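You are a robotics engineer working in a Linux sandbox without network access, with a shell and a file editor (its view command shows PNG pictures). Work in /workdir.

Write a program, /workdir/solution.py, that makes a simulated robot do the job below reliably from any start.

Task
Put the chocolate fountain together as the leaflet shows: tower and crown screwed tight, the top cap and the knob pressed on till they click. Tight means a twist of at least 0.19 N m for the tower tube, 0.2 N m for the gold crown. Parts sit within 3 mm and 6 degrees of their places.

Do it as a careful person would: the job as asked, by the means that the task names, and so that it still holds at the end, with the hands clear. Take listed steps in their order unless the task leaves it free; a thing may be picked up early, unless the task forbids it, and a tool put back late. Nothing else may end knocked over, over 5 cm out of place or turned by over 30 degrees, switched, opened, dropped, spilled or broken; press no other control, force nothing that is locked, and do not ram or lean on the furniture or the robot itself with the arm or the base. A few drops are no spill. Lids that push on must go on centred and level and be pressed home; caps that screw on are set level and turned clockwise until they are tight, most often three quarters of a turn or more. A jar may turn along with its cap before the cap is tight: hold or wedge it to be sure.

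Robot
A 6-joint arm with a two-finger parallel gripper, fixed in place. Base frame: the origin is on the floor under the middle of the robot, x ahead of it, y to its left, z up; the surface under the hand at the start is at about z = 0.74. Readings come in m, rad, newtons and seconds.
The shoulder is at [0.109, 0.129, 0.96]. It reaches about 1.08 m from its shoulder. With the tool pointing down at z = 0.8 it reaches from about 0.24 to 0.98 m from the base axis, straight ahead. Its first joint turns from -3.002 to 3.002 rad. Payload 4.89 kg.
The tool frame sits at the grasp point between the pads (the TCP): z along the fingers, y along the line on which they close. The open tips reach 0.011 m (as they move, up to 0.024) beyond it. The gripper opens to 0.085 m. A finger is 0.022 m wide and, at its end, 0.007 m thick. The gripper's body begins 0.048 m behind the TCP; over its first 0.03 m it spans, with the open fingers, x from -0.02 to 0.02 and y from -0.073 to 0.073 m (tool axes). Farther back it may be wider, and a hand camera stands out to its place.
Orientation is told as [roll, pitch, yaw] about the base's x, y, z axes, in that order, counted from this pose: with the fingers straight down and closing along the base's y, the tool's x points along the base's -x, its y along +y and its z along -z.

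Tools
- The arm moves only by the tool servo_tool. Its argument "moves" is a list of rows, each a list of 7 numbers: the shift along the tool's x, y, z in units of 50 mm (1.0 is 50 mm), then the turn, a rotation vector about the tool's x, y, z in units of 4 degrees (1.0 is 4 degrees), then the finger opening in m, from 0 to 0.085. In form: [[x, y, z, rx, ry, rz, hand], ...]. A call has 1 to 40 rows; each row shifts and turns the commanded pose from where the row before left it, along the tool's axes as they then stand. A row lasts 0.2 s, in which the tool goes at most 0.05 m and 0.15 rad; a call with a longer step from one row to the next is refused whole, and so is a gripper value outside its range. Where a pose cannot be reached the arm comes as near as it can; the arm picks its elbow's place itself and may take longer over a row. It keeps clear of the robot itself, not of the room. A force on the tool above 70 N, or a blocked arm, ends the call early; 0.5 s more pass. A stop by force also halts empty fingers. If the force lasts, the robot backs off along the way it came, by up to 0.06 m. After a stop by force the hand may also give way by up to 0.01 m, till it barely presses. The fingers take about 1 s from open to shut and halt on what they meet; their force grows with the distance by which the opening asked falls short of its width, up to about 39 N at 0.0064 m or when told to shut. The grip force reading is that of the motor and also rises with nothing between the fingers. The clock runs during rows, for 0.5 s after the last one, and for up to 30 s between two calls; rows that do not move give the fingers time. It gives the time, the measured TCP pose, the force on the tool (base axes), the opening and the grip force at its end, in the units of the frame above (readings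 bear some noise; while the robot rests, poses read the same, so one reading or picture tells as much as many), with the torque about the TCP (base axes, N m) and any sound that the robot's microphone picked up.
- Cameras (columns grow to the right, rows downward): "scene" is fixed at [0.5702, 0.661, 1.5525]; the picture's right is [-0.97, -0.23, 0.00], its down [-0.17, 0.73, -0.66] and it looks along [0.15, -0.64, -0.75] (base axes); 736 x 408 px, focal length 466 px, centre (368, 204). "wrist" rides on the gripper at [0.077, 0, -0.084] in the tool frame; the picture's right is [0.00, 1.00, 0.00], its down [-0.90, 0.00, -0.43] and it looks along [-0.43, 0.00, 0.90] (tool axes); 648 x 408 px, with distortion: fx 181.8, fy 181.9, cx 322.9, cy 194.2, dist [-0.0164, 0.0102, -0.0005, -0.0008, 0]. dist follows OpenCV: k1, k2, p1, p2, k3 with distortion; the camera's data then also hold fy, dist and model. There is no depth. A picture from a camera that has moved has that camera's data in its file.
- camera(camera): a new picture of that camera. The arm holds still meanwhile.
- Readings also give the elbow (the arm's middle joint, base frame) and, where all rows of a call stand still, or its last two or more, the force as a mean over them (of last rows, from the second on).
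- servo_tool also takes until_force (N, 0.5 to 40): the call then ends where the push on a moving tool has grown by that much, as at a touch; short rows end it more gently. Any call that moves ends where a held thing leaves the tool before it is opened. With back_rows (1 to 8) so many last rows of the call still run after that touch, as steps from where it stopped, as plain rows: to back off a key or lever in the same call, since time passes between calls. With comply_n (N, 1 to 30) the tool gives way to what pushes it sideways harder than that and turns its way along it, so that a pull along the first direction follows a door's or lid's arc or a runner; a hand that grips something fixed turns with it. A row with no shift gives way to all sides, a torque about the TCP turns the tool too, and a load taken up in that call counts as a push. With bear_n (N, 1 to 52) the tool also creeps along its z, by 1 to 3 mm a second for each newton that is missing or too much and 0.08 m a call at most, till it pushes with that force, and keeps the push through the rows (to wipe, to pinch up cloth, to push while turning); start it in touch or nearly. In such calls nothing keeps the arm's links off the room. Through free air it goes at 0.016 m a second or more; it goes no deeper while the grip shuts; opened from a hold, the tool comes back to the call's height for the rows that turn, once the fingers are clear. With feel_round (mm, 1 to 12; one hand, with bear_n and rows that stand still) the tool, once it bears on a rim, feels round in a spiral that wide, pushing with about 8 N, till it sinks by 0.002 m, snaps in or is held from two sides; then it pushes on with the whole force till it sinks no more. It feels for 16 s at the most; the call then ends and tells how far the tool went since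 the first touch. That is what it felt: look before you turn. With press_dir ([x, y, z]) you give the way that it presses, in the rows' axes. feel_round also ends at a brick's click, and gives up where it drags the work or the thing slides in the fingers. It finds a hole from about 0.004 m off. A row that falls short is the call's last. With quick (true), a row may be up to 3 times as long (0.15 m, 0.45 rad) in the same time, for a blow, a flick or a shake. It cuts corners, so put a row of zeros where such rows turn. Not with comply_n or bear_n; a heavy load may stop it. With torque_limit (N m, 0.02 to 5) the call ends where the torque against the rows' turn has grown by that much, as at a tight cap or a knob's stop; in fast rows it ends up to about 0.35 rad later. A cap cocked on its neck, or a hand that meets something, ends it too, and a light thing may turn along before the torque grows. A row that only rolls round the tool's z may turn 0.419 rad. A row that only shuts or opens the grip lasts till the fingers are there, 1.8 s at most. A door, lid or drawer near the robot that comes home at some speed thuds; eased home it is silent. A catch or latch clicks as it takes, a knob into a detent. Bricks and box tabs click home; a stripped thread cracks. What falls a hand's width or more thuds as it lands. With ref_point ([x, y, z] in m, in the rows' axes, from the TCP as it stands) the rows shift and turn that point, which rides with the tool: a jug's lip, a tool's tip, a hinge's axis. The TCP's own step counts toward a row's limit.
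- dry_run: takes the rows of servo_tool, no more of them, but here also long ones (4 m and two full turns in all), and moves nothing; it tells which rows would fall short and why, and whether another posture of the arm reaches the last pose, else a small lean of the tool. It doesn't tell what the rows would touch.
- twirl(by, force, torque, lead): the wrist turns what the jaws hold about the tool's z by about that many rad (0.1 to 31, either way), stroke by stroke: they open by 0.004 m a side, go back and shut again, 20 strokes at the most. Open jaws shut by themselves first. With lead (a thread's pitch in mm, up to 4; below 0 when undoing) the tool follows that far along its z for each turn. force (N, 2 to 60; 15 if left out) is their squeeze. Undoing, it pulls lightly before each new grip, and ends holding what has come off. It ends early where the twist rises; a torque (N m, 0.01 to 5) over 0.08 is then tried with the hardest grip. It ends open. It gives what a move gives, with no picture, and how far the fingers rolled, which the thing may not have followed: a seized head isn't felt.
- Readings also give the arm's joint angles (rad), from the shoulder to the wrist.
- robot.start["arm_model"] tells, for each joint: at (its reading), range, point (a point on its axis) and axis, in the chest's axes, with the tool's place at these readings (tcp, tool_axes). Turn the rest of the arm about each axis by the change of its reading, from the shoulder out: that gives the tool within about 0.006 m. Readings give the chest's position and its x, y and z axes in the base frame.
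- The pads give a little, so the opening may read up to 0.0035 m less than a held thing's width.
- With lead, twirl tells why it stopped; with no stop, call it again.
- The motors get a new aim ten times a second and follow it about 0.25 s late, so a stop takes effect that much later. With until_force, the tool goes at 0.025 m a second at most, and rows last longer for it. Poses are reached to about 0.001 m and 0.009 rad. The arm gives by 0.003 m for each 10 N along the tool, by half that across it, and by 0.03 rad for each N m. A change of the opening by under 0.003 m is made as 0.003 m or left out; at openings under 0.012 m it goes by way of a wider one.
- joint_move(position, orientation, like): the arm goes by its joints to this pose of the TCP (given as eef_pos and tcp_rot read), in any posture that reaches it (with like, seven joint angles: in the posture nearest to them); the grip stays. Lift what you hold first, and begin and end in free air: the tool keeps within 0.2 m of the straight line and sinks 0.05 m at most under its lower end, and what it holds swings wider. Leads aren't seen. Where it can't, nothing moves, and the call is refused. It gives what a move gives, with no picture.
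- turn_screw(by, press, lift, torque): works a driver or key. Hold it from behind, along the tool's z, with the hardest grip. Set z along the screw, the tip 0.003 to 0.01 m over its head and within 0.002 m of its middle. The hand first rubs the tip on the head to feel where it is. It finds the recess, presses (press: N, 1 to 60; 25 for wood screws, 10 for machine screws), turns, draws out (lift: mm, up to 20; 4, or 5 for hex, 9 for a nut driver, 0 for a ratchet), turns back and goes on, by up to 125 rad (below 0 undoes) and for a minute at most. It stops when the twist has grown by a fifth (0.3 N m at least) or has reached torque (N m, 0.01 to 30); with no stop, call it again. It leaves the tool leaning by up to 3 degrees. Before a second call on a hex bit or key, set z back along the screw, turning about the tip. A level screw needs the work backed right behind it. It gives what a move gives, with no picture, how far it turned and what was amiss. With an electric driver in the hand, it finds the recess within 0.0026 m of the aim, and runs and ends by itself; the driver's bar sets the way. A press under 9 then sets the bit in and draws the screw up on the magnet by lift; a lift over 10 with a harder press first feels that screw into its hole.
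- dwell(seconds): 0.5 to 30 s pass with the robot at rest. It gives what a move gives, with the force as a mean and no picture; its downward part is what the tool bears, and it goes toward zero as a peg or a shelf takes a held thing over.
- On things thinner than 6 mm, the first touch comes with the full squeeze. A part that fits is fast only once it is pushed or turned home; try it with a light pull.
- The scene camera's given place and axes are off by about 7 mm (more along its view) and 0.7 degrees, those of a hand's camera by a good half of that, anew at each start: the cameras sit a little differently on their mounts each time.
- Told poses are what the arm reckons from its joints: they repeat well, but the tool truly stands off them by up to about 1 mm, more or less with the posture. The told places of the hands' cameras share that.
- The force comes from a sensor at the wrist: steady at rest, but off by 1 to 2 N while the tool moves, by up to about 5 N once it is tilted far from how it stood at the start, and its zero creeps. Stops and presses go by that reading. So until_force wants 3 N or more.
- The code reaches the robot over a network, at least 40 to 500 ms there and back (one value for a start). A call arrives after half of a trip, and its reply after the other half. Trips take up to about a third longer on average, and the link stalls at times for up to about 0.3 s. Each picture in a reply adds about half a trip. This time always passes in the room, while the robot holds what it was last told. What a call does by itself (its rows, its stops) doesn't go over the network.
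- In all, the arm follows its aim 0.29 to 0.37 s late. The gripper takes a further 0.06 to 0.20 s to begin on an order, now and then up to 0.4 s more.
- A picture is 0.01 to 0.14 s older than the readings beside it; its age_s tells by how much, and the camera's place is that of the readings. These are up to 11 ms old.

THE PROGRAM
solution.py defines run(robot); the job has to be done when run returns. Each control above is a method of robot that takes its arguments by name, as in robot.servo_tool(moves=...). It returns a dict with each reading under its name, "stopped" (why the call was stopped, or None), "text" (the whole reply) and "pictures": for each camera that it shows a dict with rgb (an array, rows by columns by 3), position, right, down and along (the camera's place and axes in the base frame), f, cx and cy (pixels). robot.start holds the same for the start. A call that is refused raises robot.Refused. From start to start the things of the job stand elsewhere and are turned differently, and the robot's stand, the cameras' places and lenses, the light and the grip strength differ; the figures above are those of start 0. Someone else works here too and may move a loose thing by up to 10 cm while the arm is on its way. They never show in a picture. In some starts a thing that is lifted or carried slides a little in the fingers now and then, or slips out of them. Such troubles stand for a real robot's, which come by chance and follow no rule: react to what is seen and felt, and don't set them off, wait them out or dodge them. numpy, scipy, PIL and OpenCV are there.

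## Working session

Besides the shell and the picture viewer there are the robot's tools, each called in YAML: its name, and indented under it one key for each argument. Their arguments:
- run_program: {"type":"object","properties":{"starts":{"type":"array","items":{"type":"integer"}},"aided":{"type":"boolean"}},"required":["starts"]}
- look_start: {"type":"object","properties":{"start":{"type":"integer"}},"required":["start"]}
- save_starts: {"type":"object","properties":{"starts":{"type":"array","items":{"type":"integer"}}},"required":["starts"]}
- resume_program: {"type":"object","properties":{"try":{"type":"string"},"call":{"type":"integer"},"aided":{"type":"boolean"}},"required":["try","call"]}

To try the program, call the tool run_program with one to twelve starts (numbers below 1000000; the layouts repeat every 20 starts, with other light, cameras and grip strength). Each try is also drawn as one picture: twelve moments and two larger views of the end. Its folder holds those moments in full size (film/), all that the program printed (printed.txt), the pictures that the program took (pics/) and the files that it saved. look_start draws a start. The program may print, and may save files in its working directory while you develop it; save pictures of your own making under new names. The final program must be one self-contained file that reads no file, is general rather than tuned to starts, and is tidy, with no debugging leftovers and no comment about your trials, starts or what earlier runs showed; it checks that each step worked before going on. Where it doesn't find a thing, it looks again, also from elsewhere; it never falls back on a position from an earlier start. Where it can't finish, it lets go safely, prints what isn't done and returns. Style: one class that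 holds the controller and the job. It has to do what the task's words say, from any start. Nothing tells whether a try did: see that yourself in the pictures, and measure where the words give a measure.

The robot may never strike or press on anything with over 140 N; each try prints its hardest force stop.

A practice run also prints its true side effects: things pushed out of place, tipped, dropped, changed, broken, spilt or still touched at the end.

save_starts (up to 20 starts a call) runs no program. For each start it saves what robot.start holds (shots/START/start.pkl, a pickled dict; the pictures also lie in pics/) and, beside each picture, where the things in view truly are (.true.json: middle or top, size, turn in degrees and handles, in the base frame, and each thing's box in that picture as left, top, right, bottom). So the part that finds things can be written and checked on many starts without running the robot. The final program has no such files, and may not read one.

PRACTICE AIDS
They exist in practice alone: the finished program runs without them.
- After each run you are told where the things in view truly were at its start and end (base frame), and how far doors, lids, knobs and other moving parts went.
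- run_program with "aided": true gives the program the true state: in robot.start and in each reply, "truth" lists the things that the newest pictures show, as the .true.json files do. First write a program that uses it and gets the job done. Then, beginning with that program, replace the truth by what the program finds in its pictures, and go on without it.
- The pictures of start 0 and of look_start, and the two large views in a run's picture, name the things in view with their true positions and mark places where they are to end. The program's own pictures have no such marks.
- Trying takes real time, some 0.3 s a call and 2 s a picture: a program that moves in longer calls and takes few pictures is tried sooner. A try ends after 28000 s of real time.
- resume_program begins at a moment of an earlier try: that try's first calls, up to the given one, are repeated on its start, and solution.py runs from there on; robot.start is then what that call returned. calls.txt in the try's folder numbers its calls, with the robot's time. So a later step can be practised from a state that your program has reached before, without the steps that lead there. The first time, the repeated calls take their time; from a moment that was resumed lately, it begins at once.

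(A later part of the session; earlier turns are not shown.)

```bash
cd /workdir && wc -l dev/fountain.py && sed -n 1,420p dev/fountain.py
```

```text
1742 dev/fountain.py
"""Puts the chocolate fountain together.

Everything is found by matching wire models to the edges in the pictures. Grasps, views and
routes are chosen from many candidates with a model of the arm and of what stands around.
Lengths are in metres, except in the tables of shapes, which are in millimetres.
"""
from contextlib import suppress
from itertools import product
from types import SimpleNamespace as Record

import cv2
import numpy as np
from scipy.spatial.transform import Rotation, Slerp

MM = 0.001
DEG = np.pi / 180
UP = np.array([0.0, 0.0, 1.0])
DOWNWARD = np.diag([-1.0, 1.0, -1.0])

# The job
TABLE = 0.74
WORK_AREA = (0.26, 0.5)     # half sizes of the rectangle round the base that is searched first
RIM = 0.098                 # height of the bowl
KNOB_OFFSET = 0.128         # from the tower's axis to the knob's
PITCH = 0.003               # of both threads
TIGHT = 0.27                # N m, safely above what is asked for either thread
STANDOFF = 0.05             # length of the straight way in and out at a grasp
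HOVER = 0.014               # gap under a part that waits over its place

# The robot
OPEN = 0.085
NIP = 0.022                 # opening with which the fingers go round a thin edge
HALF_PAD = 0.011
LENS = np.array([0.077, 0.0, -0.084])
ARM_FOOT = np.array([0.06, 0.0])
UPPER_ARM, FOREARM, WRIST_SIDE, WRIST_AHEAD, TOOL = 0.425, 0.392, 0.134, 0.1, 0.242
JOINT_LOW = np.array([-2.9, -1.6, 0.2, -1.1, 0.45, -2.98])
JOINT_HIGH = np.array([2.9, 1.9, 2.7, 4.7, 2.7, 2.98])

# How far a fit may shift and turn a thing, along and about x, y and z
STANDING = [0.01, 0.01, 0.002, 1e-4, 1e-4, 0.05]
LOOSE = [0.01, 0.01, 0.006, 0.2, 0.2, 0.2]

# Cell size and margin of the tables of distances
CELL = 0.5 * MM
APRON = 60 * MM

# How many poses are worked on at once
BATCH = 600


def batches(count, size=BATCH):
    """Slices that cut so many items into batches."""
    return [slice(first, first + size) for first in range(0, count, size)]


def unit(v):
    return v / np.maximum(np.linalg.norm(v, axis=-1, keepdims=True), 1e-12)


def turn(vector):
    """Rotation matrices for rotation vectors of any leading shape."""
    vector = np.asarray(vector, float)
    return Rotation.from_rotvec(vector.reshape(-1, 3)).as_matrix().reshape(vector.shape + (3,))


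def about(axis, angle):
    """Rotation matrices for turns about the x, y or z axis."""
    return turn(np.multiply.outer(angle, np.eye(3)['xyz'.index(axis)]))


def ramp(value, zero, one):
    """Rises from 0 to 1 between two values."""
    return np.clip((value - zero) / (one - zero), 0, 1)


def angle_between(a, b):
    return np.arccos(np.clip(np.sum(unit(a) * unit(b), -1), -1, 1))


def distance_table(outlines):
    """For a drawing of polygons: its lowest corner, the signed distance in each cell and the top of each column."""
    low = np.min(outlines, (0, 1)) - APRON
    size = np.ceil((np.max(outlines, (0, 1)) + APRON - low) / CELL).astype(int)
    solid = np.zeros(size[::-1], np.uint8)
    for outline in outlines:
        cv2.fillPoly(solid, [np.round((outline - low) / CELL).astype(np.int32)], 1)
    inside = cv2.distanceTransform(solid, cv2.DIST_L2, 5)
    outside = cv2.distanceTransform(1 - solid, cv2.DIST_L2, 5)
    tops = np.where(solid.any(0), low[1] + (len(solid) - 1 - solid[::-1].argmax(0)) * CELL, -1)
    return low, (outside - np.maximum(inside - 1, 0)) * CELL, tops


def wire_model(rims, faint, walls, lines):
    """Points and tangents along edges, how many of the first are plain to see, and strips along walls."""
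    points, tangents, strips = [np.zeros((0, 3))], [np.zeros((0, 3))], [np.zeros((0, 4))]
    for radius, height in (*rims, *faint):
        a = np.linspace(0, 2 * np.pi, int(14 + radius * 0.9), endpoint=False)
        points.append(np.c_[radius * np.cos(a), radius * np.sin(a), height + 0 * a] * MM)
        tangents.append(np.c_[-np.sin(a), np.cos(a), 0 * a])
    for a, b in np.array(lines, float).reshape(-1, 2, 3):
        n = int(np.clip(np.linalg.norm(b - a) / 5, 3, 24))
        points.append((a + np.outer(np.arange(n) + 0.5, b - a) / n) * MM)
        tangents.append(np.tile(unit(b - a), (n, 1)))
    for chain in walls:
        for a, b in zip(np.array(chain[:-1], float), np.array(chain[1:], float)):
            n = int(np.ceil(np.linalg.norm(b - a) / 5))
            strips.append(np.c_[(a + np.outer(np.arange(n) + 0.5, b - a) / n) * MM, np.tile(unit(b - a), (n, 1))])
    plain = sum(map(len, points[:len(points) - len(faint)]))
    return np.vstack(points), np.vstack(tangents), plain, np.vstack(strips)


def shape(section, half_width=0, rims=(), faint=(), walls=(), lines=(), colour=None, spots=()):
    """A body: its section is turned about z, or drawn out along y by half_width each way.

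    rims and faint are circles (radius, height), walls are chains of (radius, height) that give
    silhouettes, lines are straight edges, and spots are points that have the body's colour.
    """
    section, half_width = np.array(section, float) * MM, half_width * MM
    outlines = [section] if half_width else [section, section * [-1, 1]]
    chain = np.vstack([np.linspace(a, b, 1 + int(np.linalg.norm(b - a) / 0.02), endpoint=False)
                       for a, b in zip(section, np.roll(section, -1, 0))])
    skin = np.insert(chain, 1, 0, axis=1)
    if half_width:
        skin = skin + np.linspace(-half_width, half_width, 8)[:, None, None] * [0, 1, 0]
    else:
        skin = skin[skin[:, 0] >= section[:, 0].max() / 3] @ about('z', np.arange(12) * np.pi / 6)
    centre = (np.min(outlines, (0, 1)) + np.max(outlines, (0, 1))) / 2
    form = Record(half_width=half_width, radius=section[:, 0].max(), height=section[:, 1].max(),
                  middle=np.array([centre[0], 0, centre[1]]), skin=skin.reshape(-1, 3),
                  reach=np.hypot(np.linalg.norm(section - centre, axis=1).max(), half_width),
                  colour=colour, spots=np.reshape(spots, (-1, 3)) * MM)
    form.low, form.distances, form.tops = distance_table(outlines)
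    form.points, form.tangents, form.plain, form.strips = wire_model(rims, faint, walls, lines)
    return form


def around(radius, height, count=10):
    """Points on a level circle."""
    return [(radius * np.cos(a), radius * np.sin(a), height) for a in np.arange(count) * 2 * np.pi / count]


def loop(*corners):
    """The sides of a polygon."""
    return [(a, b) for a, b in zip(corners, corners[1:] + corners[:1])]


def ring(bore, radius, height, colour):
    """The shape of a plain ring."""
    return shape([(bore, 0), (radius, 0), (radius, height), (bore, height)],
                 rims=[(bore, height), (radius, height)], faint=[(bore, 0), (radius, 0)],
                 walls=[[(radius, 0), (radius, height)]],
                 colour=colour, spots=around((bore + radius) / 2, height * 0.7))


def tier(radius):
    """The shape of a tier: a dome with a hub on top."""
    dome = [(21.7 + (radius - 21.7) * r, h) for r, h in ((1, 1.3), (0.9, 8), (0.66, 15.5), (0.35, 20), (0, 22))]
    underside = [(17.25, 14), (19, 11), (radius - 15, 8), (radius - 3, 0), (radius, 0)]
    return shape(dome + [(21.7, 34), (17.25, 34)] + underside,
                 rims=[(17.25, 34), (21.7, 34), (radius, 1.3)], faint=[(21.7, 22), (19, 11)],
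                 walls=[dome + [(21.7, 34)]], colour='grey', spots=around(*dome[3]))


def board(length, width):
    """The shape of a board on which parts are laid out."""
    x, y = length / 2, width / 2
    return shape([(-x, 0), (x, 0), (x, 8), (-x, 8)], y, lines=loop((-x, -y, 8), (x, -y, 8), (x, y, 8), (-x, y, 8)),
                 colour='blue', spots=list(product((8 - x, 0, x - 8), (8 - y, 0, y - 8), (8,))))


FLIGHT = [(12 * np.sin(2 * np.pi * t), -12 * np.cos(2 * np.pi * t), 17.7 + 21 * t) for t in np.linspace(0, 7, 71)]
SHAPES = {
    'bowl': shape([(0, 0), (72, 0), (72, 50), (95.8, 96), (95.8, 98), (89, 98), (66, 60), (20.85, 60),
                   (20.85, 74), (18.4, 74), (18.4, 62), (0, 62)], rims=[(95.8, 98), (89, 98)]),
    'control box': shape([(-152, 0), (-60, 0), (-60, 32), (-152, 32)], 32,
                         lines=loop((-92, -32, 32), (-152, -32, 32), (-152, 32, 32), (-92, 32, 32))[:3],
                         colour='black', spots=list(product((-144, -132, -120), (-24, -12, 12, 24), (32,)))),
    'leaflet': shape([(0, 0), (193, 0), (145, 263), (142, 265)], 210,
                     lines=loop((0, -210, 1), (142, -210, 265), (142, 210, 265), (0, 210, 1)), colour='white',
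                     spots=[(142 * k, y, 265 * k) for k in (0.04, 0.35, 0.65, 0.96) for y in range(-200, 201, 100)]),
    'tier board': board(240, 220),
    'peg board': board(220, 200),
    'peg': shape([(0, 0), (13, 0), (13, 16), (0, 16)]),
    'pin': shape([(0, 0), (3, 0), (3, 9), (0, 9)], rims=[(3, 9)], faint=[(3, 0)], walls=[[(3, 0), (3, 9)]]),
    'auger': shape([(0, 0), (11.8, 0), (11.8, 165), (4, 166), (3, 178), (0, 178)], rims=[(11.7, 0), (11.7, 16.5)],
                   lines=list(zip(FLIGHT, FLIGHT[1:])), walls=[[(11.7, 0), (11.7, 16.5)], [(3.8, 166), (3.4, 176)]],
                   colour='grey', spots=[(0, 0, h) for h in range(8, 170, 16)]),
    'tube': shape([(13.25, 0), (17, 0), (17, 54), (20.3, 54), (20.3, 58), (17, 58), (17, 169), (15, 172),
                   (13.25, 172)],
                  rims=[(16.8, 169.5), (20.3, 54), (20.3, 58), (16.8, 0.3)], faint=[(13.25, 172), (13.25, 0)],
                  walls=[[(16.9, 0), (16.9, 54)], [(16.9, 58), (16.9, 169)]],
                  colour='grey', spots=[(0, 0, h) for h in range(6, 172, 16)]),
    'guard': ring(21.7, 25.1, 26, None),
    'spacer': ring(17.45, 20.7, 22, 'black'),
    'large tier': tier(65.75),
    'middle tier': tier(53.8),
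    'small tier': tier(42.1),
    'crown': shape([(17.5, 0), (22.3, 0), (22.3, 22), (25.9, 22), (25.9, 26), (13.8, 26), (13.8, 16), (17.5, 16)],
                   rims=[(25.9, 26), (13.8, 26)], faint=[(22.3, 0), (13.8, 16)], walls=[[(22.3, 0), (22.3, 22)]],
                   colour='gold', spots=around(20, 24)),
    'cap': shape([(0, 6), (10, 6), (10, 0), (12, 0), (12, 7), (18.2, 7), (18.2, 9.5), (7.6, 9.5), (7.6, 25.5),
                  (0, 25.5)],
                 rims=[(18.2, 9.2)], faint=[(7.6, 25.3), (10.25, 9.5), (12, 0), (10, 0), (18.2, 7)],
                 walls=[[(7.6, 10), (7.6, 25)], [(12, 0), (12, 7)]],
                 colour='white', spots=around(14.5, 10) + around(3, 26, 3)),
    'knob': shape([(0, 0), (13.8, 0), (13.1, 16.5), (11.5, 18.5), (0, 18.5)], rims=[(11.5, 18.5), (13.8, 0)],
                  faint=[(13.1, 16.5)], walls=[[(13.8, 0), (13.1, 16.5)]], colour='red', spots=around(8, 12)),
}


def part(kind, grips, seat, caught, mouth, sure, tilts):
    """How a part is handled.

    Each of its grips gives the radius that is pinched, the height of the pads' lowest edge and a cost.
    Over the base's foot, it first meets its place at the height mouth, has entered at caught and ends at
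    seat. A close fit that scores sure or more is believed. It may rest at the given tilts, the usual one first.
    """
    return Record(kind=kind, grips=np.array(grips) * [MM, MM, 1], seat=seat * MM, caught=(caught - seat) * MM,
                  mouth=mouth * MM, sure=sure, tilts=np.array(tilts) * DEG)


TUBE_GRIPS = [(17, low, 0) for low in range(137, 64, -12)] + [(17, 149, 0.5), (17, 26, 1), (17, 4, 1)]
# In the leaflet's order
PARTS = {
    'auger': part('auger', [(12, 135, 0), (12, 100, 1), (12, 60, 1), (12, 20, 1)], 62, 68, 78, 0.28, (90, 73)),
    'tube': part('tube', TUBE_GRIPS, 68, 90, 240, 0.3, (92, 0)),
    'guard': part('guard', [(25, 6, 0), (25, 15, 1)], 62, 67, 240, 0.45, (0, 90)),
    'large tier': part('large tier', [(21.7, 24, 0)], 106, 208, 240, 0.42, (0, 180)),
    'lower spacer': part('spacer', [(20.7, 6, 0), (20.7, 12, 1)], 140, 222, 240, 0.42, (0, 90)),
    'middle tier': part('middle tier', [(21.7, 24, 0)], 148, 208, 240, 0.42, (0, 180)),
    'upper spacer': part('spacer', [(20.7, 6, 0), (20.7, 12, 1)], 182, 222, 240, 0.42, (0, 90)),
    'small tier': part('small tier', [(21.7, 24, 0)], 190, 208, 240, 0.42, (0, 180)),
    'crown': part('crown', [(25.9, 11, 0), (25.9, 18, 1), (22.3, -10, 2)], 230, 234, 240, 0.42, (0, 75, 180)),
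    'cap': part('cap', [(7.6, 12, 0), (7.6, 17, 1), (18.2, -3, 1)], 246, 253, 250, 0.38, (0, 120)),
    'knob': part('knob', [(13.8, 5, 0), (13.8, 10, 1), (13.8, -15, 2)], 33, 39, 46, 0.38, (0, 88, 180)),
}
RINGS = list(PARTS)[2:8]
SCREWED = ('tube', 'crown')
PRESSED = ('cap', 'knob')
BASE = ['bowl', 'control box']
BOARDS = ['tier board', 'peg board']
# How much lower than its seat a part ends once it is screwed or pressed home
SINK = {'tube': 0.006, 'crown': 0.006, 'cap': 0.002, 'knob': 0.002}
# The board that has a long part's peg, and the peg's place on it
PEGS = {'auger': ('tier board', [0.06, -0.075, 0.008]), 'tube': ('peg board', [0.06, 0.063, 0.008])}
# Where the things that can be slid aside are pinched
EDGES = {'leaflet': [0.141, 0, 0.26], 'bowl': [0.089, 0, 0.092]}
SIDES = about('z', np.arange(48) * 7.5 * DEG)
POKES = np.array([(0, 0, 0)] + around(1.6, 0, 6) + around(3.2, 0, 12) + around(4.8, 0, 16))[:, :2] * MM


def thing(kind, pos, rot=np.eye(3)):
    """A body of some shape with its foot at pos."""
    return Record(kind=kind, shape=SHAPES[kind], pos=np.array(pos, float), rot=np.array(rot, float))


def middle(body):
    return body.pos + body.rot @ body.shape.middle


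def surface(body):
    """Points all over a thing."""
    return body.pos + body.shape.skin @ body.rot.T


def flipped(body):
    """A thing turned end for end."""
    return thing(body.kind, 2 * middle(body) - body.pos, body.rot @ about('x', np.pi))


def distance(body, points):
    """Signed distances from points to a thing."""
    form, local = body.shape, (points - body.pos) @ body.rot
    across = local[..., 0] if form.half_width else np.hypot(local[..., 0], local[..., 1])
    u, v = (across - form.low[0]) / CELL, (local[..., 2] - form.low[1]) / CELL
    rows, columns = form.distances.shape
    column, row = np.clip(u + 0.5, 0, columns - 1).astype(int), np.clip(v + 0.5, 0, rows - 1).astype(int)
    flat, beyond = form.distances[row, column], np.hypot(u - column, v - row) * CELL
    flat = np.where(beyond > CELL, np.hypot(flat, beyond), flat)
    if not form.half_width:
        return flat
    side = np.abs(local[..., 1]) - form.half_width
    return np.where((flat > 0) & (side > 0), np.hypot(flat, side), np.maximum(flat, side))


def vacant(places, bodies):
    """Whether places lie outside the footprints of the short ones among some things."""
    free = np.ones(np.shape(places)[:-1], bool)
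    for body in bodies:
        if body.kind not in PEGS:
            free &= np.linalg.norm((places - middle(body))[..., :2], axis=-1) > 0.8 * body.shape.radius
    return free


def upright(rot):
    """The nearest turn at which a thing's axis points up."""
    return turn(unit(np.cross(rot[:, 2], UP)) * angle_between(rot[:, 2], UP)) @ rot


def heading(rot):
    """The turn about the vertical."""
    return np.arctan2(rot[1, 0], rot[0, 0])


def finger_tip(opening):
    """How far the finger tips reach beyond the TCP."""
    return np.sqrt(0.0571 ** 2 - (opening / 2 - 0.0049) ** 2) - 0.032


def hand_balls(opening):
    """Balls (x, y, z, radius) that cover the hand, in the tool frame."""
    half, tip = opening / 2 / MM, finger_tip(opening) / MM
    swing = np.arcsin(37.6 / 57.1) - np.arcsin((half - 4.9) / 57.1)
    knuckle = np.array([30.6, -83]) + 31.8 * np.array([np.cos(swing - 0.13), np.sin(swing - 0.13)])
    joint, inner = np.array([half + 25.7, tip - 51]), np.array([half + 7.8, tip - 44.6])
    side = [(x * (11 - radius), half + radius, tip - z, radius) for x in (-1, 0, 1)
            for z, radius in ((3.5, 3.5), (7, 4.8), (12, 5.7), (19, 5.7), (26, 5.7), (33, 6))]
    side += [(x, half + y, tip - z, 0) for x in (-11, 11)
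             for y, z in ((1, 0), (6, 0), (1, 10), (9, 10), (1, 20), (9, 20))]
    for a, b, xs, radius, n in ((inner, joint, (-7, 7), 8, 3), (joint, knuckle, (-7, 7), 8, 5),
                                (knuckle, (30.6, -83), (0,), 10, 3), (inner, (12.7, -76.6), (-13, 0, 13), 7, 6)):
        side += [(x, y, z, radius) for x in xs for y, z in np.linspace(a, b, n)]
    side += [(x, 14, -64, 16) for x in (-4, 4)] + [(0, 12, -94, 30), (-43, 7, -95, 13), (-43, 7, -110, 13)]
    side += [(-55, 17, -84, 0)]
    side = np.array(side, float)
    centre = [(0, 0, -64, 17), (0, 0, -125, 40), (0, 0, -150, 40), (0, 0, -175, 42), (0, 0, -205, 46),
              (55, 0, -116, 12), (84, 0, -98, 23)]
    return np.vstack([side, side * [1, -1, 1, 1], centre]) * MM


class Unfinished(Exception):
    """A step of the job can't be done."""


class Slipped(Exception):
    """The held part has left the fingers."""


class Fountain:
    """Controller and job."""

    def __init__(self, robot):
        self.robot = robot
        self.shoulder = np.append(ARM_FOOT, robot.start['chest position'][2])
        self.opening = OPEN
        self.mount = np.zeros(6)        # how far the hand camera is off its told place and axes
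        self.balance = np.ones(3)       # gains that take out its colour cast
        self.table = TABLE
        self.floor = TABLE + 0.19       # the robot keeps above this until it knows what stands on the table
        self.things = {}
        self.homes = {}                 # where the base and the leaflet stood at first
        self.done = []
        self.mishaps = []               # TCP poses at which the present part could not be taken
        self.slack = 0.0                # margin that is given up where nothing else works
        self.held = None                # the held part, in the tool frame
        self.clicked = False
        self.read(robot.start)

    # ------------------------------------------------------------------ arm model

    def forward(self, q):
        """TCP places and axes, and balls that cover the arm, for joint angles (..., 6)."""
        q = np.asarray(q, float)
        angles = np.moveaxis(q, -1, 0)[..., None]
        out = np.cos(angles[0]) * [1, 0, 0] + np.sin(angles[0]) * [0, 1, 0]
        left = np.cross(UP, out)

        def along(a):
            return np.sin(a) * out + np.cos(a) * UP

        pitch = angles[1] + angles[2] - angles[3]
        ahead = along(pitch + np.pi / 2)
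        z = np.cos(angles[4]) * left - np.sin(angles[4]) * along(pitch)
        x = -np.cos(angles[5]) * ahead - np.sin(angles[5]) * np.cross(z, ahead)
        elbow = self.shoulder + UPPER_ARM * along(angles[1])
        wrist = elbow + FOREARM * along(angles[1] + angles[2])
        second = wrist + WRIST_SIDE * left
        third = second + WRIST_AHEAD * ahead
        balls = [(elbow + (self.shoulder - elbow) * k / 10 + side * left, 0.068)
                 for k in range(6) for side in (0.11, 0.17)]
        balls += [(elbow + (wrist - elbow) * k / 12 + 0.007 * left, 0.062 if k < 3 else 0.047) for k in range(13)]
        balls += [(elbow + 0.138 * left, 0.088), (elbow + 0.03 * left, 0.078)]
        balls += [(wrist + 0.02 * (wrist - elbow) + 0.02 * left, 0.074), (wrist + 0.09 * left, 0.05)]
        balls += [(second + k * ahead, 0.048) for k in (-0.025, 0.015, 0.055)]
        balls += [(third + k * z, 0.048) for k in (-0.025, 0.01)]
        return Record(pos=third + TOOL * z, rot=np.stack([x, np.cross(z, x), z], -1),
                      centres=np.stack([b[0] for b in balls], -2), radii=np.array([b[1] for b in balls]))

    def inverse(self, pos, rot):
        """Joint angles in the elbow-up posture for TCP poses; NaN where there are none."""
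        z = rot[..., 2]
        third = pos - TOOL * z - self.shoulder
        with np.errstate(invalid='ignore'):
            span = np.hypot(third[..., 0], third[..., 1])
            q1 = np.arctan2(third[..., 1], third[..., 0]) - np.arcsin(WRIST_SIDE / span)
            out = np.stack([np.cos(q1), np.sin(q1), 0 * q1], -1)
            q5 = np.arccos(np.clip(np.sum(z * np.cross(UP, out), -1), -1, 1))
            pitch = np.arctan2(-np.sum(z * out, -1), -z[..., 2] + 0 * q1)
            ahead = np.cos(pitch)[..., None] * out - np.sin(pitch)[..., None] * UP
            wrist = third - WRIST_AHEAD * ahead
            a, b = np.sum(wrist * out, -1), wrist[..., 2]
            q3 = np.arccos((a * a + b * b - UPPER_ARM ** 2 - FOREARM ** 2) / (2 * UPPER_ARM * FOREARM))
        q2 = np.arctan2(a, b) - np.arctan2(FOREARM * np.sin(q3), UPPER_ARM + FOREARM * np.cos(q3))
        q6 = np.arctan2(-np.sum(rot[..., 0] * np.cross(z, ahead), -1), -np.sum(rot[..., 0] * ahead, -1))
        return np.stack([q1, q2, q3, q2 + q3 - pitch, q5, q6], -1)

    @staticmethod
    def allowed(q):
        """Whether postures are well inside the joints' ranges and keep the hand off the forearm."""
        pitch = q[..., 1] + q[..., 2] - q[..., 3]
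        return np.all((q > JOINT_LOW) & (q < JOINT_HIGH), -1) & (pitch > -2.1) & (pitch < 1.1)

    def gaps(self, q, balls, skip=()):
        """The least gap, up to 5 cm, between the robot and its surroundings in each posture."""
        arm = self.forward(np.reshape(q, (-1, 6)))
        centres = np.concatenate([arm.pos[:, None] + balls[:, :3] @ arm.rot.transpose(0, 2, 1), arm.centres], 1)
        radii = np.concatenate([balls[:, 3], arm.radii])
        bottoms = centres[..., 2] - radii
        least = np.minimum(bottoms.min(1) - self.floor, 0.05)
```

```bash
cd /workdir && sed -n 420,860p dev/fountain.py
```

```text
        least = np.minimum(bottoms.min(1) - self.floor, 0.05)
        for name, body in self.things.items():
            if name in skip:
                continue
            top = middle(body)[2] + (0.01 if 'board' in name else body.shape.reach)
            posture, ball = np.nonzero(bottoms < top + 0.05)
            spans = np.linalg.norm(centres[posture, ball] - middle(body), axis=1)
            near = spans < body.shape.reach + radii[ball] + 0.05
            posture, ball = posture[near], ball[near]
            np.minimum.at(least, posture, distance(body, centres[posture, ball]) - radii[ball])
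        return least.reshape(np.shape(q)[:-1]) + self.slack

    def room(self, pos, rot, balls, skip=()):
        """The gaps at TCP poses; -1 where the arm can't take the pose."""
        q = self.inverse(pos, np.broadcast_to(rot, pos.shape + (3,)))
        gaps, possible = np.full(q.shape[:-1], -1.0), self.allowed(q)
        if possible.any():
            q = q[possible]
            gaps[possible] = np.concatenate([self.gaps(q[some], balls, skip) for some in batches(len(q))])
        return gaps

    def moving_balls(self):
        """Balls on the hand and on what it holds, in the tool frame."""
        if not self.held:
            return hand_balls(self.opening)
        points = surface(self.held)
        return np.vstack([hand_balls(self.width), np.c_[points, np.full(len(points), 0.002)]])

    # ------------------------------------------------------------------ motion

    def read(self, reply):
        """Takes the readings from a reply."""
        self.reply = reply
        self.pos = np.array(reply['eef_pos'], float)
        self.rot = Rotation.from_euler('xyz', reply['tcp_rot']).as_matrix() @ DOWNWARD
        self.joints = np.delete(np.array(reply['joint angles'], float), 2)
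        self.width = float(reply['gripper_width'])
        self.force = np.array(reply['contact_force'], float)
        self.torque = np.array(reply['torque'], float)
        for line in reply.get('text', '').splitlines():
            if line.startswith('heard:'):
                self.clicked = ('snap' in line or 'click' in line or self.clicked) and 'pop' not in line

    def send(self, rows, **options):
        """Runs rows (shift, turn) at the present opening; tells whether all of them ran."""
        moves = np.c_[rows[:, :3] / 0.05, rows[:, 3:] / (4 * DEG), np.full(len(rows), self.opening)].tolist()
        self.read(self.robot.servo_tool(moves=moves, **options))
        if self.held and (self.width < 0.006 or 'left the tool' in str(self.reply['stopped'])):
            raise Slipped
        return not self.reply['stopped']

    def follow(self, pos, rot, step=0.045, swing=0.14, **options):
        """Leads the TCP from where it is through the given poses, easing in and out."""
        pos = np.vstack([self.pos, pos])
        rot = Rotation.from_matrix(np.vstack([self.rot[None], np.reshape(rot, (-1, 3, 3))]))
        shifts, turns = np.linalg.norm(np.diff(pos, axis=0), axis=1), (rot[:-1].inv() * rot[1:]).magnitude()
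        marks = np.append(0, np.cumsum(np.maximum(shifts / step, turns / swing) + 1e-6))
        count = int(np.ceil(marks[-1] + (1 if marks[-1] > 0.5 else 0)))
        shares = np.ones(count)
        shares[[0, -1]] = 0.5
        stops = np.minimum(np.append(0, np.cumsum(shares)) / shares.sum(), 1) * marks[-1]
        places = np.stack([np.interp(stops, marks, c) for c in pos.T], 1)
        axes = Slerp(marks, rot)(stops)
        rows = np.c_[axes[:-1].inv().apply(np.diff(places, axis=0)), (axes[:-1].inv() * axes[1:]).as_rotvec()]
        return all(self.send(rows[i:i + 40], **options) for i in range(0, len(rows), 40))

    def move(self, pos, rot=None, **options):
        """A straight move; tells whether it ran to its end."""
        return self.follow([pos], [self.rot if rot is None else rot], **options)

    def settle(self, pos, rot):
        """Trims the pose until it is the wanted one."""
        for _ in range(3):
            if np.linalg.norm(pos - self.pos) < 0.0005 and Rotation.from_matrix(self.rot.T @ rot).magnitude() < 0.006:
                break
            self.move(pos, rot)

    def detours(self, start, goal):
        """Chains of postures from start to goal: those over the top, the shortest first, and some wilder ones."""
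        def raised(q):
            pose = self.forward(q)
            straight = self.inverse(pose.pos + np.outer([0.04, 0.1, 0.18], UP), np.tile(pose.rot, (3, 1, 1)))
            swung = [q + size * np.array(way) for size in (0.08, 0.18, 0.32, 0.5)
                     for way in ((0, -1, 0, -1, 0, 0), (0, -1.5, 0.65, -0.85, 0, 0))]
            return [q, *straight[self.allowed(straight)], *swung]

        chains = [[start, a, b, goal] for a, b in product(raised(start), raised(goal))]
        chains += [[start, via, via, goal] for share in (0.3, 0.5, 0.7)
                   for via in raised(start + share * (goal - start))]
        chains = np.array(chains)
        lengths = np.linalg.norm(np.diff(self.forward(chains).pos, axis=1), axis=2).sum(1)
        lengths += 0.05 * np.abs(np.diff(chains, axis=1)).sum((1, 2))
        spread = np.outer([0, 1, 1, 0], [0.15, 0.1, 0.15, 0.3, 0.3, 0.5])
        return chains[np.argsort(lengths)], chains + spread * np.random.default_rng(0).normal(size=chains.shape)

    def route(self, start, goal, balls):
        """Postures that lead from start to goal clear of everything, or None."""
        plain, wild = self.detours(start, goal)
        ends = self.gaps(np.array([start, goal]), balls)
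        for margin, growth, chains in ((0.03, 0.15, plain), (0.012, 0.1, plain), (0.008, 0.04, [*plain, *wild])):
            for chain in chains:
                legs = [np.linspace(a, b, 1 + int(np.ceil(np.abs(b - a) @ [50, 45, 35, 16, 16, 8])))[1:]
                        for a, b in zip(chain, chain[1:])]
                path = np.vstack([start] + legs)
                if len(path) < 2 or not self.allowed(chain[1:] if self.allowed(start) else chain[2:]).all():
                    continue
                way = np.linalg.norm(self.forward(path).pos[:, None] - self.forward(path[[0, -1]]).pos, axis=2)
                needed = np.minimum(margin, (ends - 0.002 + growth * way).min(1))
                if (self.gaps(path[::4], balls) >= needed[::4]).all() and (self.gaps(path, balls) >= needed).all():
                    return path
        return None

    def travel(self, goal, opening=None):
        """Goes to a posture round all that is in the way; tells whether it got there.

        Empty fingers take the given opening, on the way if there is room for that.
        """
        balls = self.moving_balls()
        if opening is not None and self.gaps(self.joints, hand_balls(opening)) > 0.005:
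            self.opening = opening
            balls = np.vstack([balls, hand_balls(opening)]) if self.gaps(goal, balls) > 0.01 else hand_balls(opening)
        if np.abs(goal - self.joints).max() > 0.01:
            path = self.route(self.joints, goal, balls)
            if path is None:
                return False
            poses = self.forward(path[1:])
            arrived = self.follow(poses.pos, poses.rot, step=0.03 if self.held else 0.045)
            if not arrived or np.linalg.norm(self.pos - poses.pos[-1]) > 0.01:
                return False
        if opening is not None and abs(self.width - opening) > 0.003:
            self.grip(opening)
        return True

    def grip(self, opening):
        """Opens or shuts the fingers and waits for them."""
        self.opening = float(np.clip(opening, 0, OPEN))
        self.send(np.zeros((1, 6)))

    # ------------------------------------------------------------------ pictures

    def view(self, picture, on_hand):
        """A picture without distortion, with its camera's data, its usable pixels and its edges."""
        fx, fy = picture['f'], picture.get('fy', picture['f'])
        lens = np.array([[fx, 0, picture['cx']], [0, fy, picture['cy']], [0, 0, 1]])
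        rgb = np.array(picture['rgb'], np.float32)
        free = np.pad(np.ones((rgb.shape[0] - 2, rgb.shape[1] - 2), np.uint8), 1)
        if 'dist' in picture:
            distortion = np.array(picture['dist'], float)
            maps = cv2.initUndistortRectifyMap(lens, distortion, None, lens, rgb.shape[1::-1], cv2.CV_32FC1)
            rgb = cv2.remap(rgb, *maps, cv2.INTER_CUBIC, borderMode=cv2.BORDER_REPLICATE)
            free = cv2.remap(free, *maps, cv2.INTER_NEAREST)
            free[[0, -1]] = free[:, [0, -1]] = 0
        axes = np.array([picture['right'], picture['down'], picture['along']], float).T
        seen = Record(lens=lens, told_pos=np.array(picture['position'], float), on_hand=on_hand,
                      told_rot=Rotation.from_matrix(axes).as_matrix(), free=free, blurred={})
        if on_hand:
            self.blank_hand(seen)
        seen.free = cv2.erode(seen.free, np.ones((5, 5), np.uint8))
        gain = 160 / np.percentile(rgb[::4, ::4][seen.free[::4, ::4] > 0], 75)
        seen.rgb = cv2.GaussianBlur(rgb, (0, 0), 0.6) * gain
        slope = cv2.Sobel(seen.rgb, -1, 1, 0) / 8 + 1j * cv2.Sobel(seen.rgb, -1, 0, 1) / 8
        doubled = (slope ** 2).sum(2)
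        seen.edges = (doubled / (np.abs(doubled) + 40) * seen.free).astype(np.complex64)
        return seen

    def blank_hand(self, seen):
        """Marks the pixels that show the hand itself as unusable."""
        balls, (eye, facing) = hand_balls(min(self.width, OPEN)), self.eye(seen)
        local = (self.pos + balls[:, :3] @ self.rot.T - eye) @ facing
        for (x, y, z), radius in zip(local, balls[:, 3] + 0.0015):
            if z > radius + 0.015:
                centre = (seen.lens @ [x / z, y / z, 1])[:2]
                size = seen.lens[0, 0] * radius * np.hypot(z, np.hypot(x, y) / 2) / z ** 2
                cv2.circle(seen.free, tuple(map(int, centre.round())), int(size), 0, -1)

    def look(self, camera='wrist'):
        """A new view."""
        reply = self.robot.camera(camera=camera)
        if 'eef_pos' in reply:
            self.read(reply)
        return self.view(reply['pictures'][camera], camera == 'wrist')

    def eye(self, seen):
        """The camera's place and axes, corrected for how it sits on its mount."""
        if not seen.on_hand:
            return seen.told_pos, seen.told_rot
        return seen.told_pos + seen.told_rot @ self.mount[:3], seen.told_rot @ turn(self.mount[3:])

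    def project(self, seen, points, tangents=None):
        """Pixels of points as complex numbers, whether they are in sight, and their edges' normals."""
        eye, facing = self.eye(seen)
        local = (points - eye) @ facing
        depth = np.maximum(local[..., 2], 1e-3)
        x, y = local[..., 0] / depth, local[..., 1] / depth
        pixels = x * seen.lens[0, 0] + seen.lens[0, 2] + 1j * (y * seen.lens[1, 1] + seen.lens[1, 2])
        visible = (self.pick(seen.free, pixels) > 0) & (depth > 0.02)
        if tangents is None:
            return pixels, visible
        t = tangents @ facing
        normals = (t[..., 1] - y * t[..., 2]) - 1j * (t[..., 0] - x * t[..., 2])
        return pixels, visible, normals / np.maximum(np.abs(normals), 1e-9)

    @staticmethod
    def pick(image, pixels):
        """An image's values at pixels."""
        rows = np.clip(pixels.imag + 0.5, 0, image.shape[0] - 1).astype(int)
        return image[rows, np.clip(pixels.real + 0.5, 0, image.shape[1] - 1).astype(int)]

    def outline(self, body, seen):
        """Points and tangents of the edges that a thing turns to a camera."""
        form, eye = body.shape, self.eye(seen)[0]
        local = (eye - body.pos) @ body.rot
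        r, h, dr, dh = form.strips.T
        cosine = (r + dr * (local[2] - h) / dh) / max(np.hypot(local[0], local[1]), 1e-6)
        r, h, dr, dh = np.tile(form.strips[np.abs(cosine) < 0.98], (2, 1)).T
        half = np.arccos(cosine[np.abs(cosine) < 0.98])
        a = np.arctan2(local[1], local[0]) + np.append(half, -half)
        points = body.pos + np.vstack([form.points, np.c_[r * np.cos(a), r * np.sin(a), h]]) @ body.rot.T
        tangents = np.vstack([form.tangents, np.c_[dr * np.cos(a), dr * np.sin(a), dh]]) @ body.rot.T
        if form.half_width:
            return points, tangents
        sight = points[:, None] + unit(eye - points)[:, None] * np.arange(0.002, 2 * form.reach, 0.002)[:, None]
        shown = distance(body, sight).min(1) > -0.0007
        return points[shown], tangents[shown]

    def agreement(self, seen, points, tangents, blur=0.0):
        """How well the picture's edges agree with model edges, and which of these are in sight."""
        if blur and blur not in seen.blurred:
            parts = np.dstack([seen.edges.real, seen.edges.imag])
            seen.blurred.clear()
            seen.blurred[blur] = cv2.GaussianBlur(parts, (0, 0), blur).view(np.complex64)[..., 0]
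        edges = seen.blurred.get(blur, seen.edges)
        pixels, visible, normals = self.project(seen, points, tangents)
        return (self.pick(edges, pixels) * normals.conj() ** 2).real * visible, visible

    def score(self, body, views):
        """The share of a thing's outline that the pictures bear out."""
        found = [self.agreement(seen, *self.outline(body, seen)) for seen in views]
        return sum(f[0].sum() for f in found) / (sum(f[1].sum() for f in found) + 10)

    def likeness(self, body, views):
        """How much the pictures show of a thing, by outline and colour."""
        fill = self.overlap(body, views) ** 4 if body.shape.colour == 'red' else 1
        return body.score * fill * self.colouring(body.shape, views, body.pos[None], body.rot[None])[0]

    def overlap(self, body, views):
        """How well a convex thing's silhouette matches the patch of its colour, from 0 to 1."""
        shared, either = 0, 1
        for seen in views:
            rim = self.project(seen, body.pos + body.shape.points @ body.rot.T)[0]
            size = np.abs(rim - rim.mean()).max()
            steps = np.linspace(-1.5, 1.5, 90)
            pixels = rim.mean() + size * (steps + 1j * steps[:, None])
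            corners = ((rim - pixels[0, 0]) / size / (steps[1] - steps[0]))[:, None].view(float)
            inside = cv2.fillConvexPoly(np.zeros(pixels.shape), cv2.convexHull(corners.round().astype(np.int32)), 1)
            patch, free = self.tint(seen, pixels, body.shape.colour), self.pick(seen.free, pixels)
            shared += (np.minimum(inside, patch) * free).sum()
            either += (np.maximum(inside, patch) * free).sum()
        return shared / either

    def tint(self, seen, pixels, colour):
        """How much the pixels have of a colour, from 0 to 1."""
        rgb = self.pick(seen.rgb, pixels) * (self.balance if seen.on_hand else 1)
        red, green, blue = np.moveaxis(rgb + 8, -1, 0)
        light, warmth, yellow = rgb.mean(-1), (red - blue) / (red + blue), (green - blue) / (green + blue)
        if colour == 'red':
            return ramp((red - green) / (red + green) - np.maximum(yellow, 0), 0.06, 0.15)
        if colour == 'gold':
            return ramp(yellow, 0.15, 0.3)
        if colour == 'blue':
            return ramp(warmth, -0.04, -0.12)
        if colour == 'black':
            return ramp(light, 110, 60)
        grey = ramp(np.abs(warmth - 0.01), 0.11, 0.05)
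        return grey * ramp(light, 90, 130) if colour == 'white' else grey

    def colouring(self, form, views, pos, rot):
        """How well the pictures show a thing's colour at many poses, from 0.2 to 1."""
        if not form.colour or not views:
            return np.ones(len(pos))
        spots, total, count, best = pos[:, None] + form.spots @ np.swapaxes(rot, -1, -2), 0, 0, 0
        for seen in views:
            pixels, visible = self.project(seen, spots)
            tinted = (self.tint(seen, pixels, form.colour) * visible).sum(1)
            total, count, best = total + tinted, count + visible.sum(1), np.maximum(best, tinted)
        return 0.2 + 0.5 * total / np.maximum(count, len(form.spots)) + 0.3 * best / len(form.spots)

    def sweep(self, kind, views, pos, rot, blur):
        """Scores many poses of a thing at once, by its plainest edges and its colour."""
        if len(pos) > BATCH:
            return np.concatenate([self.sweep(kind, views, pos[some], rot[some], blur) for some in batches(len(pos))])
        form, total, count = SHAPES[kind], np.zeros(len(pos)), 0
        usable = form.plain if rot[0, 2, 2] > 0.8 or form.height > 0.1 else len(form.points)
        chosen = np.linspace(0, usable - 1, min(usable, 48 if len(form.strips) < 20 else 24)).astype(int)
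        points = pos[:, None] + form.points[chosen] @ np.swapaxes(rot, -1, -2)
        tangents = form.tangents[chosen] @ np.swapaxes(rot, -1, -2)
        radii, heights = form.strips[form.strips[:, 3] > 0.95][::1 if len(form.strips) < 8 else 3, :2].T[..., None]
        for seen in views:
            axis = rot[:, None, :, 2]
            side = unit(np.cross(axis, self.eye(seen)[0] - pos[:, None]))
            walls = np.hstack([pos[:, None] + heights * axis + way * radii * side for way in (-1, 1)])
            edges = np.hstack([points, walls]), np.hstack([tangents, np.broadcast_to(axis, walls.shape)])
            agreed, visible = self.agreement(seen, *edges, blur)
            total, count = total + agreed.sum(1), count + visible.sum(1)
        least = 0.9 * (len(chosen) + 2 * len(radii)) * np.clip(len(views), 1, 2)
        return total / np.maximum(count, least) * self.colouring(form, views, pos, rot)

    def matches(self, body, seen, reach):
        """Edges found within reach pixels of a thing's outline: points, planes, misses and weights."""
        points, tangents = self.outline(body, seen)
        pixels, visible, normals = self.project(seen, points, tangents)
        points, pixels, normals = points[visible], pixels[visible], normals[visible]
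        if not len(points):
            return points, points, np.zeros(0), np.zeros(0)
        offsets = np.linspace(-1, 1, 2 * int(np.ceil(reach * 2 + 2)) + 1) * np.ceil(reach * 2 + 2) / 2
        across = pixels[:, None] + normals[:, None] * offsets
        profile = sum(cv2.remap(seen.rgb, p.real.astype(np.float32), p.imag.astype(np.float32), cv2.INTER_CUBIC)
                      for p in (across + k * 1j * normals[:, None] for k in (-0.7, 0.7))) / 2
        slope = np.linalg.norm(profile[:, 2:] - profile[:, :-2], axis=2)
        peaks = (slope[:, 1:-1] >= slope[:, :-2]) & (slope[:, 1:-1] >= slope[:, 2:])
        merit = peaks * np.sqrt(slope[:, 1:-1]) * np.exp(-(offsets[2:-2] / reach) ** 2)
        best, each = merit.argmax(1) + 1, np.arange(len(points))
        before, peak, after = slope[each, best - 1], slope[each, best], slope[each, best + 1]
        bend = np.minimum(before - 2 * peak + after, -1e-6)
        misses = offsets[best + 1] + 0.25 * np.clip((before - after) / bend, -1, 1)
        aligned = (self.pick(seen.edges, pixels + normals * misses) * normals.conj() ** 2).real
        weights = (merit.max(1) > 0) * np.clip((peak - 3) / 20, 0, 1) * np.clip(aligned * 2, 0, 1)
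        eye, facing = self.eye(seen)
        local = (points - eye) @ facing
        slant = -(normals.real * local[:, 0] + normals.imag * local[:, 1]) / local[:, 2]
        planes = np.c_[normals.real, normals.imag, slant] * (seen.lens[0, 0] / local[:, 2:]) @ facing.T
        return points, planes, misses, weights

    def adjust(self, bodies, views, spread, reaches, frame=np.eye(3), calibrate=False):
        """Moves things till their outlines lie on the pictures' edges.

        spread tells how far their places and turns may be off along the axes of frame. With
        calibrate, the hand camera's seat on its mount is fitted along with them.
        """
        spreads = np.append(np.tile(spread, len(bodies)), [0.005] * 3 + [0.01] * 3 if calibrate else [])
        stiffness = np.diag(1 / np.square(spreads))
        moved = np.append(np.zeros(6 * len(bodies)), self.mount if calibrate else [])
        for reach in reaches:
            pivots, found = [middle(body) for body in bodies], []
            for (k, body), seen in product(enumerate(bodies), views):
                points, planes, misses, weights = self.matches(body, seen, reach)
                slopes = np.zeros((len(points), len(moved)))
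                slopes[:, 6 * k:6 * k + 6] = np.c_[planes @ frame, np.cross(points - pivots[k], planes) @ frame]
                if calibrate:
                    eye, facing = self.eye(seen)
                    slopes[:, -6:] = -np.c_[planes @ facing, np.cross(points - eye, planes) @ facing]
                found.append((slopes, misses, weights))
            slopes, misses, weights = map(np.concatenate, zip(*found))
            change = np.zeros(len(moved))
            for scale in (reach, reach / 2, reach / 3, reach / 3):
                weighted = slopes.T * (weights / (1 + ((misses - slopes @ change) / scale) ** 2))
                change = np.linalg.solve(weighted @ slopes + stiffness, weighted @ misses - stiffness @ moved)
            moved += change
            for body, pivot, step in zip(bodies, pivots, change.reshape(-1, 6)):
                twist = turn(frame @ step[3:])
                body.pos, body.rot = pivot + frame @ step[:3] + twist @ (body.pos - pivot), twist @ body.rot
            if calibrate:
                self.mount = moved[-6:].copy()

    def fit(self, guess, views, spread, reaches=(3, 2, 1.5, 1.2, 1.2), frame=np.eye(3)):
        """A fitted copy of a thing, with its score."""
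        body = thing(guess.kind, guess.pos, guess.rot)
        self.adjust([body], views, spread, reaches if views else (), frame)
        body.score = self.score(body, views)
        return body

    # ------------------------------------------------------------------ finding the base and the leaflet

    def best_upright(self, kind, views, places, yaws, blur, spread, tries=4):
        """The best fit of an upright thing among the given places and turns."""
        pos, yaw = np.broadcast_arrays(places, np.asarray(yaws, float)[..., None])
        pos, yaw = pos.reshape(-1, 3), yaw.reshape(-1, 3)[:, 0]
        scores = self.sweep(kind, views, pos, about('z', yaw), blur)
        fits, reaches = [], (2 * blur + 2, 2 * blur + 2, blur + 2, 3, 2, 1.5)
        for _ in range(tries):
            best = scores.argmax()
            fits.append(self.fit(thing(kind, pos[best], about('z', yaw[best])), views, spread, reaches))
            scores[(np.linalg.norm(pos - pos[best], axis=1) < 0.025) & (np.abs(yaw - yaw[best]) < 0.2)] = -1
        return max(fits, key=lambda body: self.likeness(body, views))

    def grid(self, centre, half, pitch, rot=np.eye(3)):
        """Places on the table within a rectangle."""
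        x, y = np.meshgrid(*(np.arange(-size, size + 1e-9, pitch) for size in half))
        return [centre[0], centre[1], self.table] + np.c_[x.ravel(), y.ravel(), np.zeros(x.size)] @ rot.T

    def spot_bowl(self, seen):
        """The bowl's best fit anywhere within reach."""
        places = self.grid(self.shoulder, (1.1, 1.1), 0.006)
        span = np.linalg.norm(places[:, :2] - ARM_FOOT, axis=1)
        places = places[(span > 0.3) & (span < 1.05) & self.project(seen, places + RIM * UP)[1]]
        if not len(places):
            return None
        return self.best_upright('bowl', [seen], places, 0.0, 1.5, [0.02, 0.02, 0.02, 0.02, 0.02, 1e-3])

    def spot_board(self, kind, side, views):
        """A board's best fit on one side of the base."""
        box = self.things['control box']
        places = self.grid(box.pos + box.rot @ [0, 0.25 * side, 0], (0.1, 0.1), 0.008)
        yaws = heading(box.rot) + np.arange(-42, 43, 3) * DEG
        return self.best_upright(kind, views, places[:, None], yaws, 3, [0.02, 0.02, 1e-4, 1e-4, 1e-4, 0.1], 2)

    def spot_leaflet(self, views):
        """The leaflet's best fit on any side of the bowl."""
        yaws = np.arange(0, 360, 4) * DEG
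        offsets = self.grid((0.22, 0), (0.09, 0.17), 0.012)
        places = self.things['bowl'].pos * [1, 1, 0] + offsets @ about('z', -yaws)
        return self.best_upright('leaflet', views, places, yaws[:, None], 3, [0.03, 0.03, 0.01, 0.02, 0.02, 0.1], 8)

    def fit_leaflet(self, views):
        """The leaflet's best fit near where it is thought to be."""
        leaflet = self.things['leaflet']
        places = self.grid(leaflet.pos, (0.056, 0.056), 0.008)[:, None]
        yaws = heading(leaflet.rot) + np.arange(-8, 9, 2) * DEG
        return self.best_upright('leaflet', views, places, yaws, 2, [0.03, 0.03, 0.002, 0.005, 0.005, 0.1], 2)

    def spot_box(self, views):
        """The control box's best fit on any side of the bowl."""
        bowl, yaws = self.things['bowl'], np.arange(0, 360, 2) * DEG
        spread = [0.003, 0.003, 1e-4, 1e-4, 1e-4, 0.05]
        return self.best_upright('control box', self.without(views, [bowl]), bowl.pos, yaws, 1, spread)

    def viewpoints(self, target, span, earlier, liked, slant):
        """Postures in which the hand camera sees a point, the best first, and the lines from the point to it."""
        leans = about('y', np.array([0, 15, 30, 45, 60, -20]) * DEG)
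        rot = about('z', np.arange(0, 360, 15) * DEG)[:, None] @ DOWNWARD @ leans
        rot = np.vstack([rot.reshape(-1, 3, 3), self.rot[None]] + ([] if liked is None else [liked[None]]))
        rays = np.array([(-np.tan(e * DEG), np.tan(s * DEG), 1) for e in (12, 24) for s in (0, -22, 22)])
        rays = np.vstack([unit(rays) * size for size in (1, 1.2, 1.5)])
        rot, rays = np.repeat(rot, len(rays), 0), np.tile(rays, (len(rot), 1))
        back = -np.einsum('nij,nj->ni', rot, rays) * span
        q = self.inverse(target + back - rot @ LENS, rot)
        cost = np.square(np.maximum(np.abs(angle_between(back, UP) - slant) - (0.1 if slant else 0.3), 0) / 0.35)
        cost += 4 * (np.linalg.norm(rays, axis=1) - 1) + 0.5 * np.abs(rays[:, 1])
        cost += np.abs(q - self.joints) @ [0.5, 0.5, 0.5, 0.5, 0.5, 0.4]
        if liked is not None:
            cost += 6 * Rotation.from_matrix(liked.T @ rot).magnitude()
```

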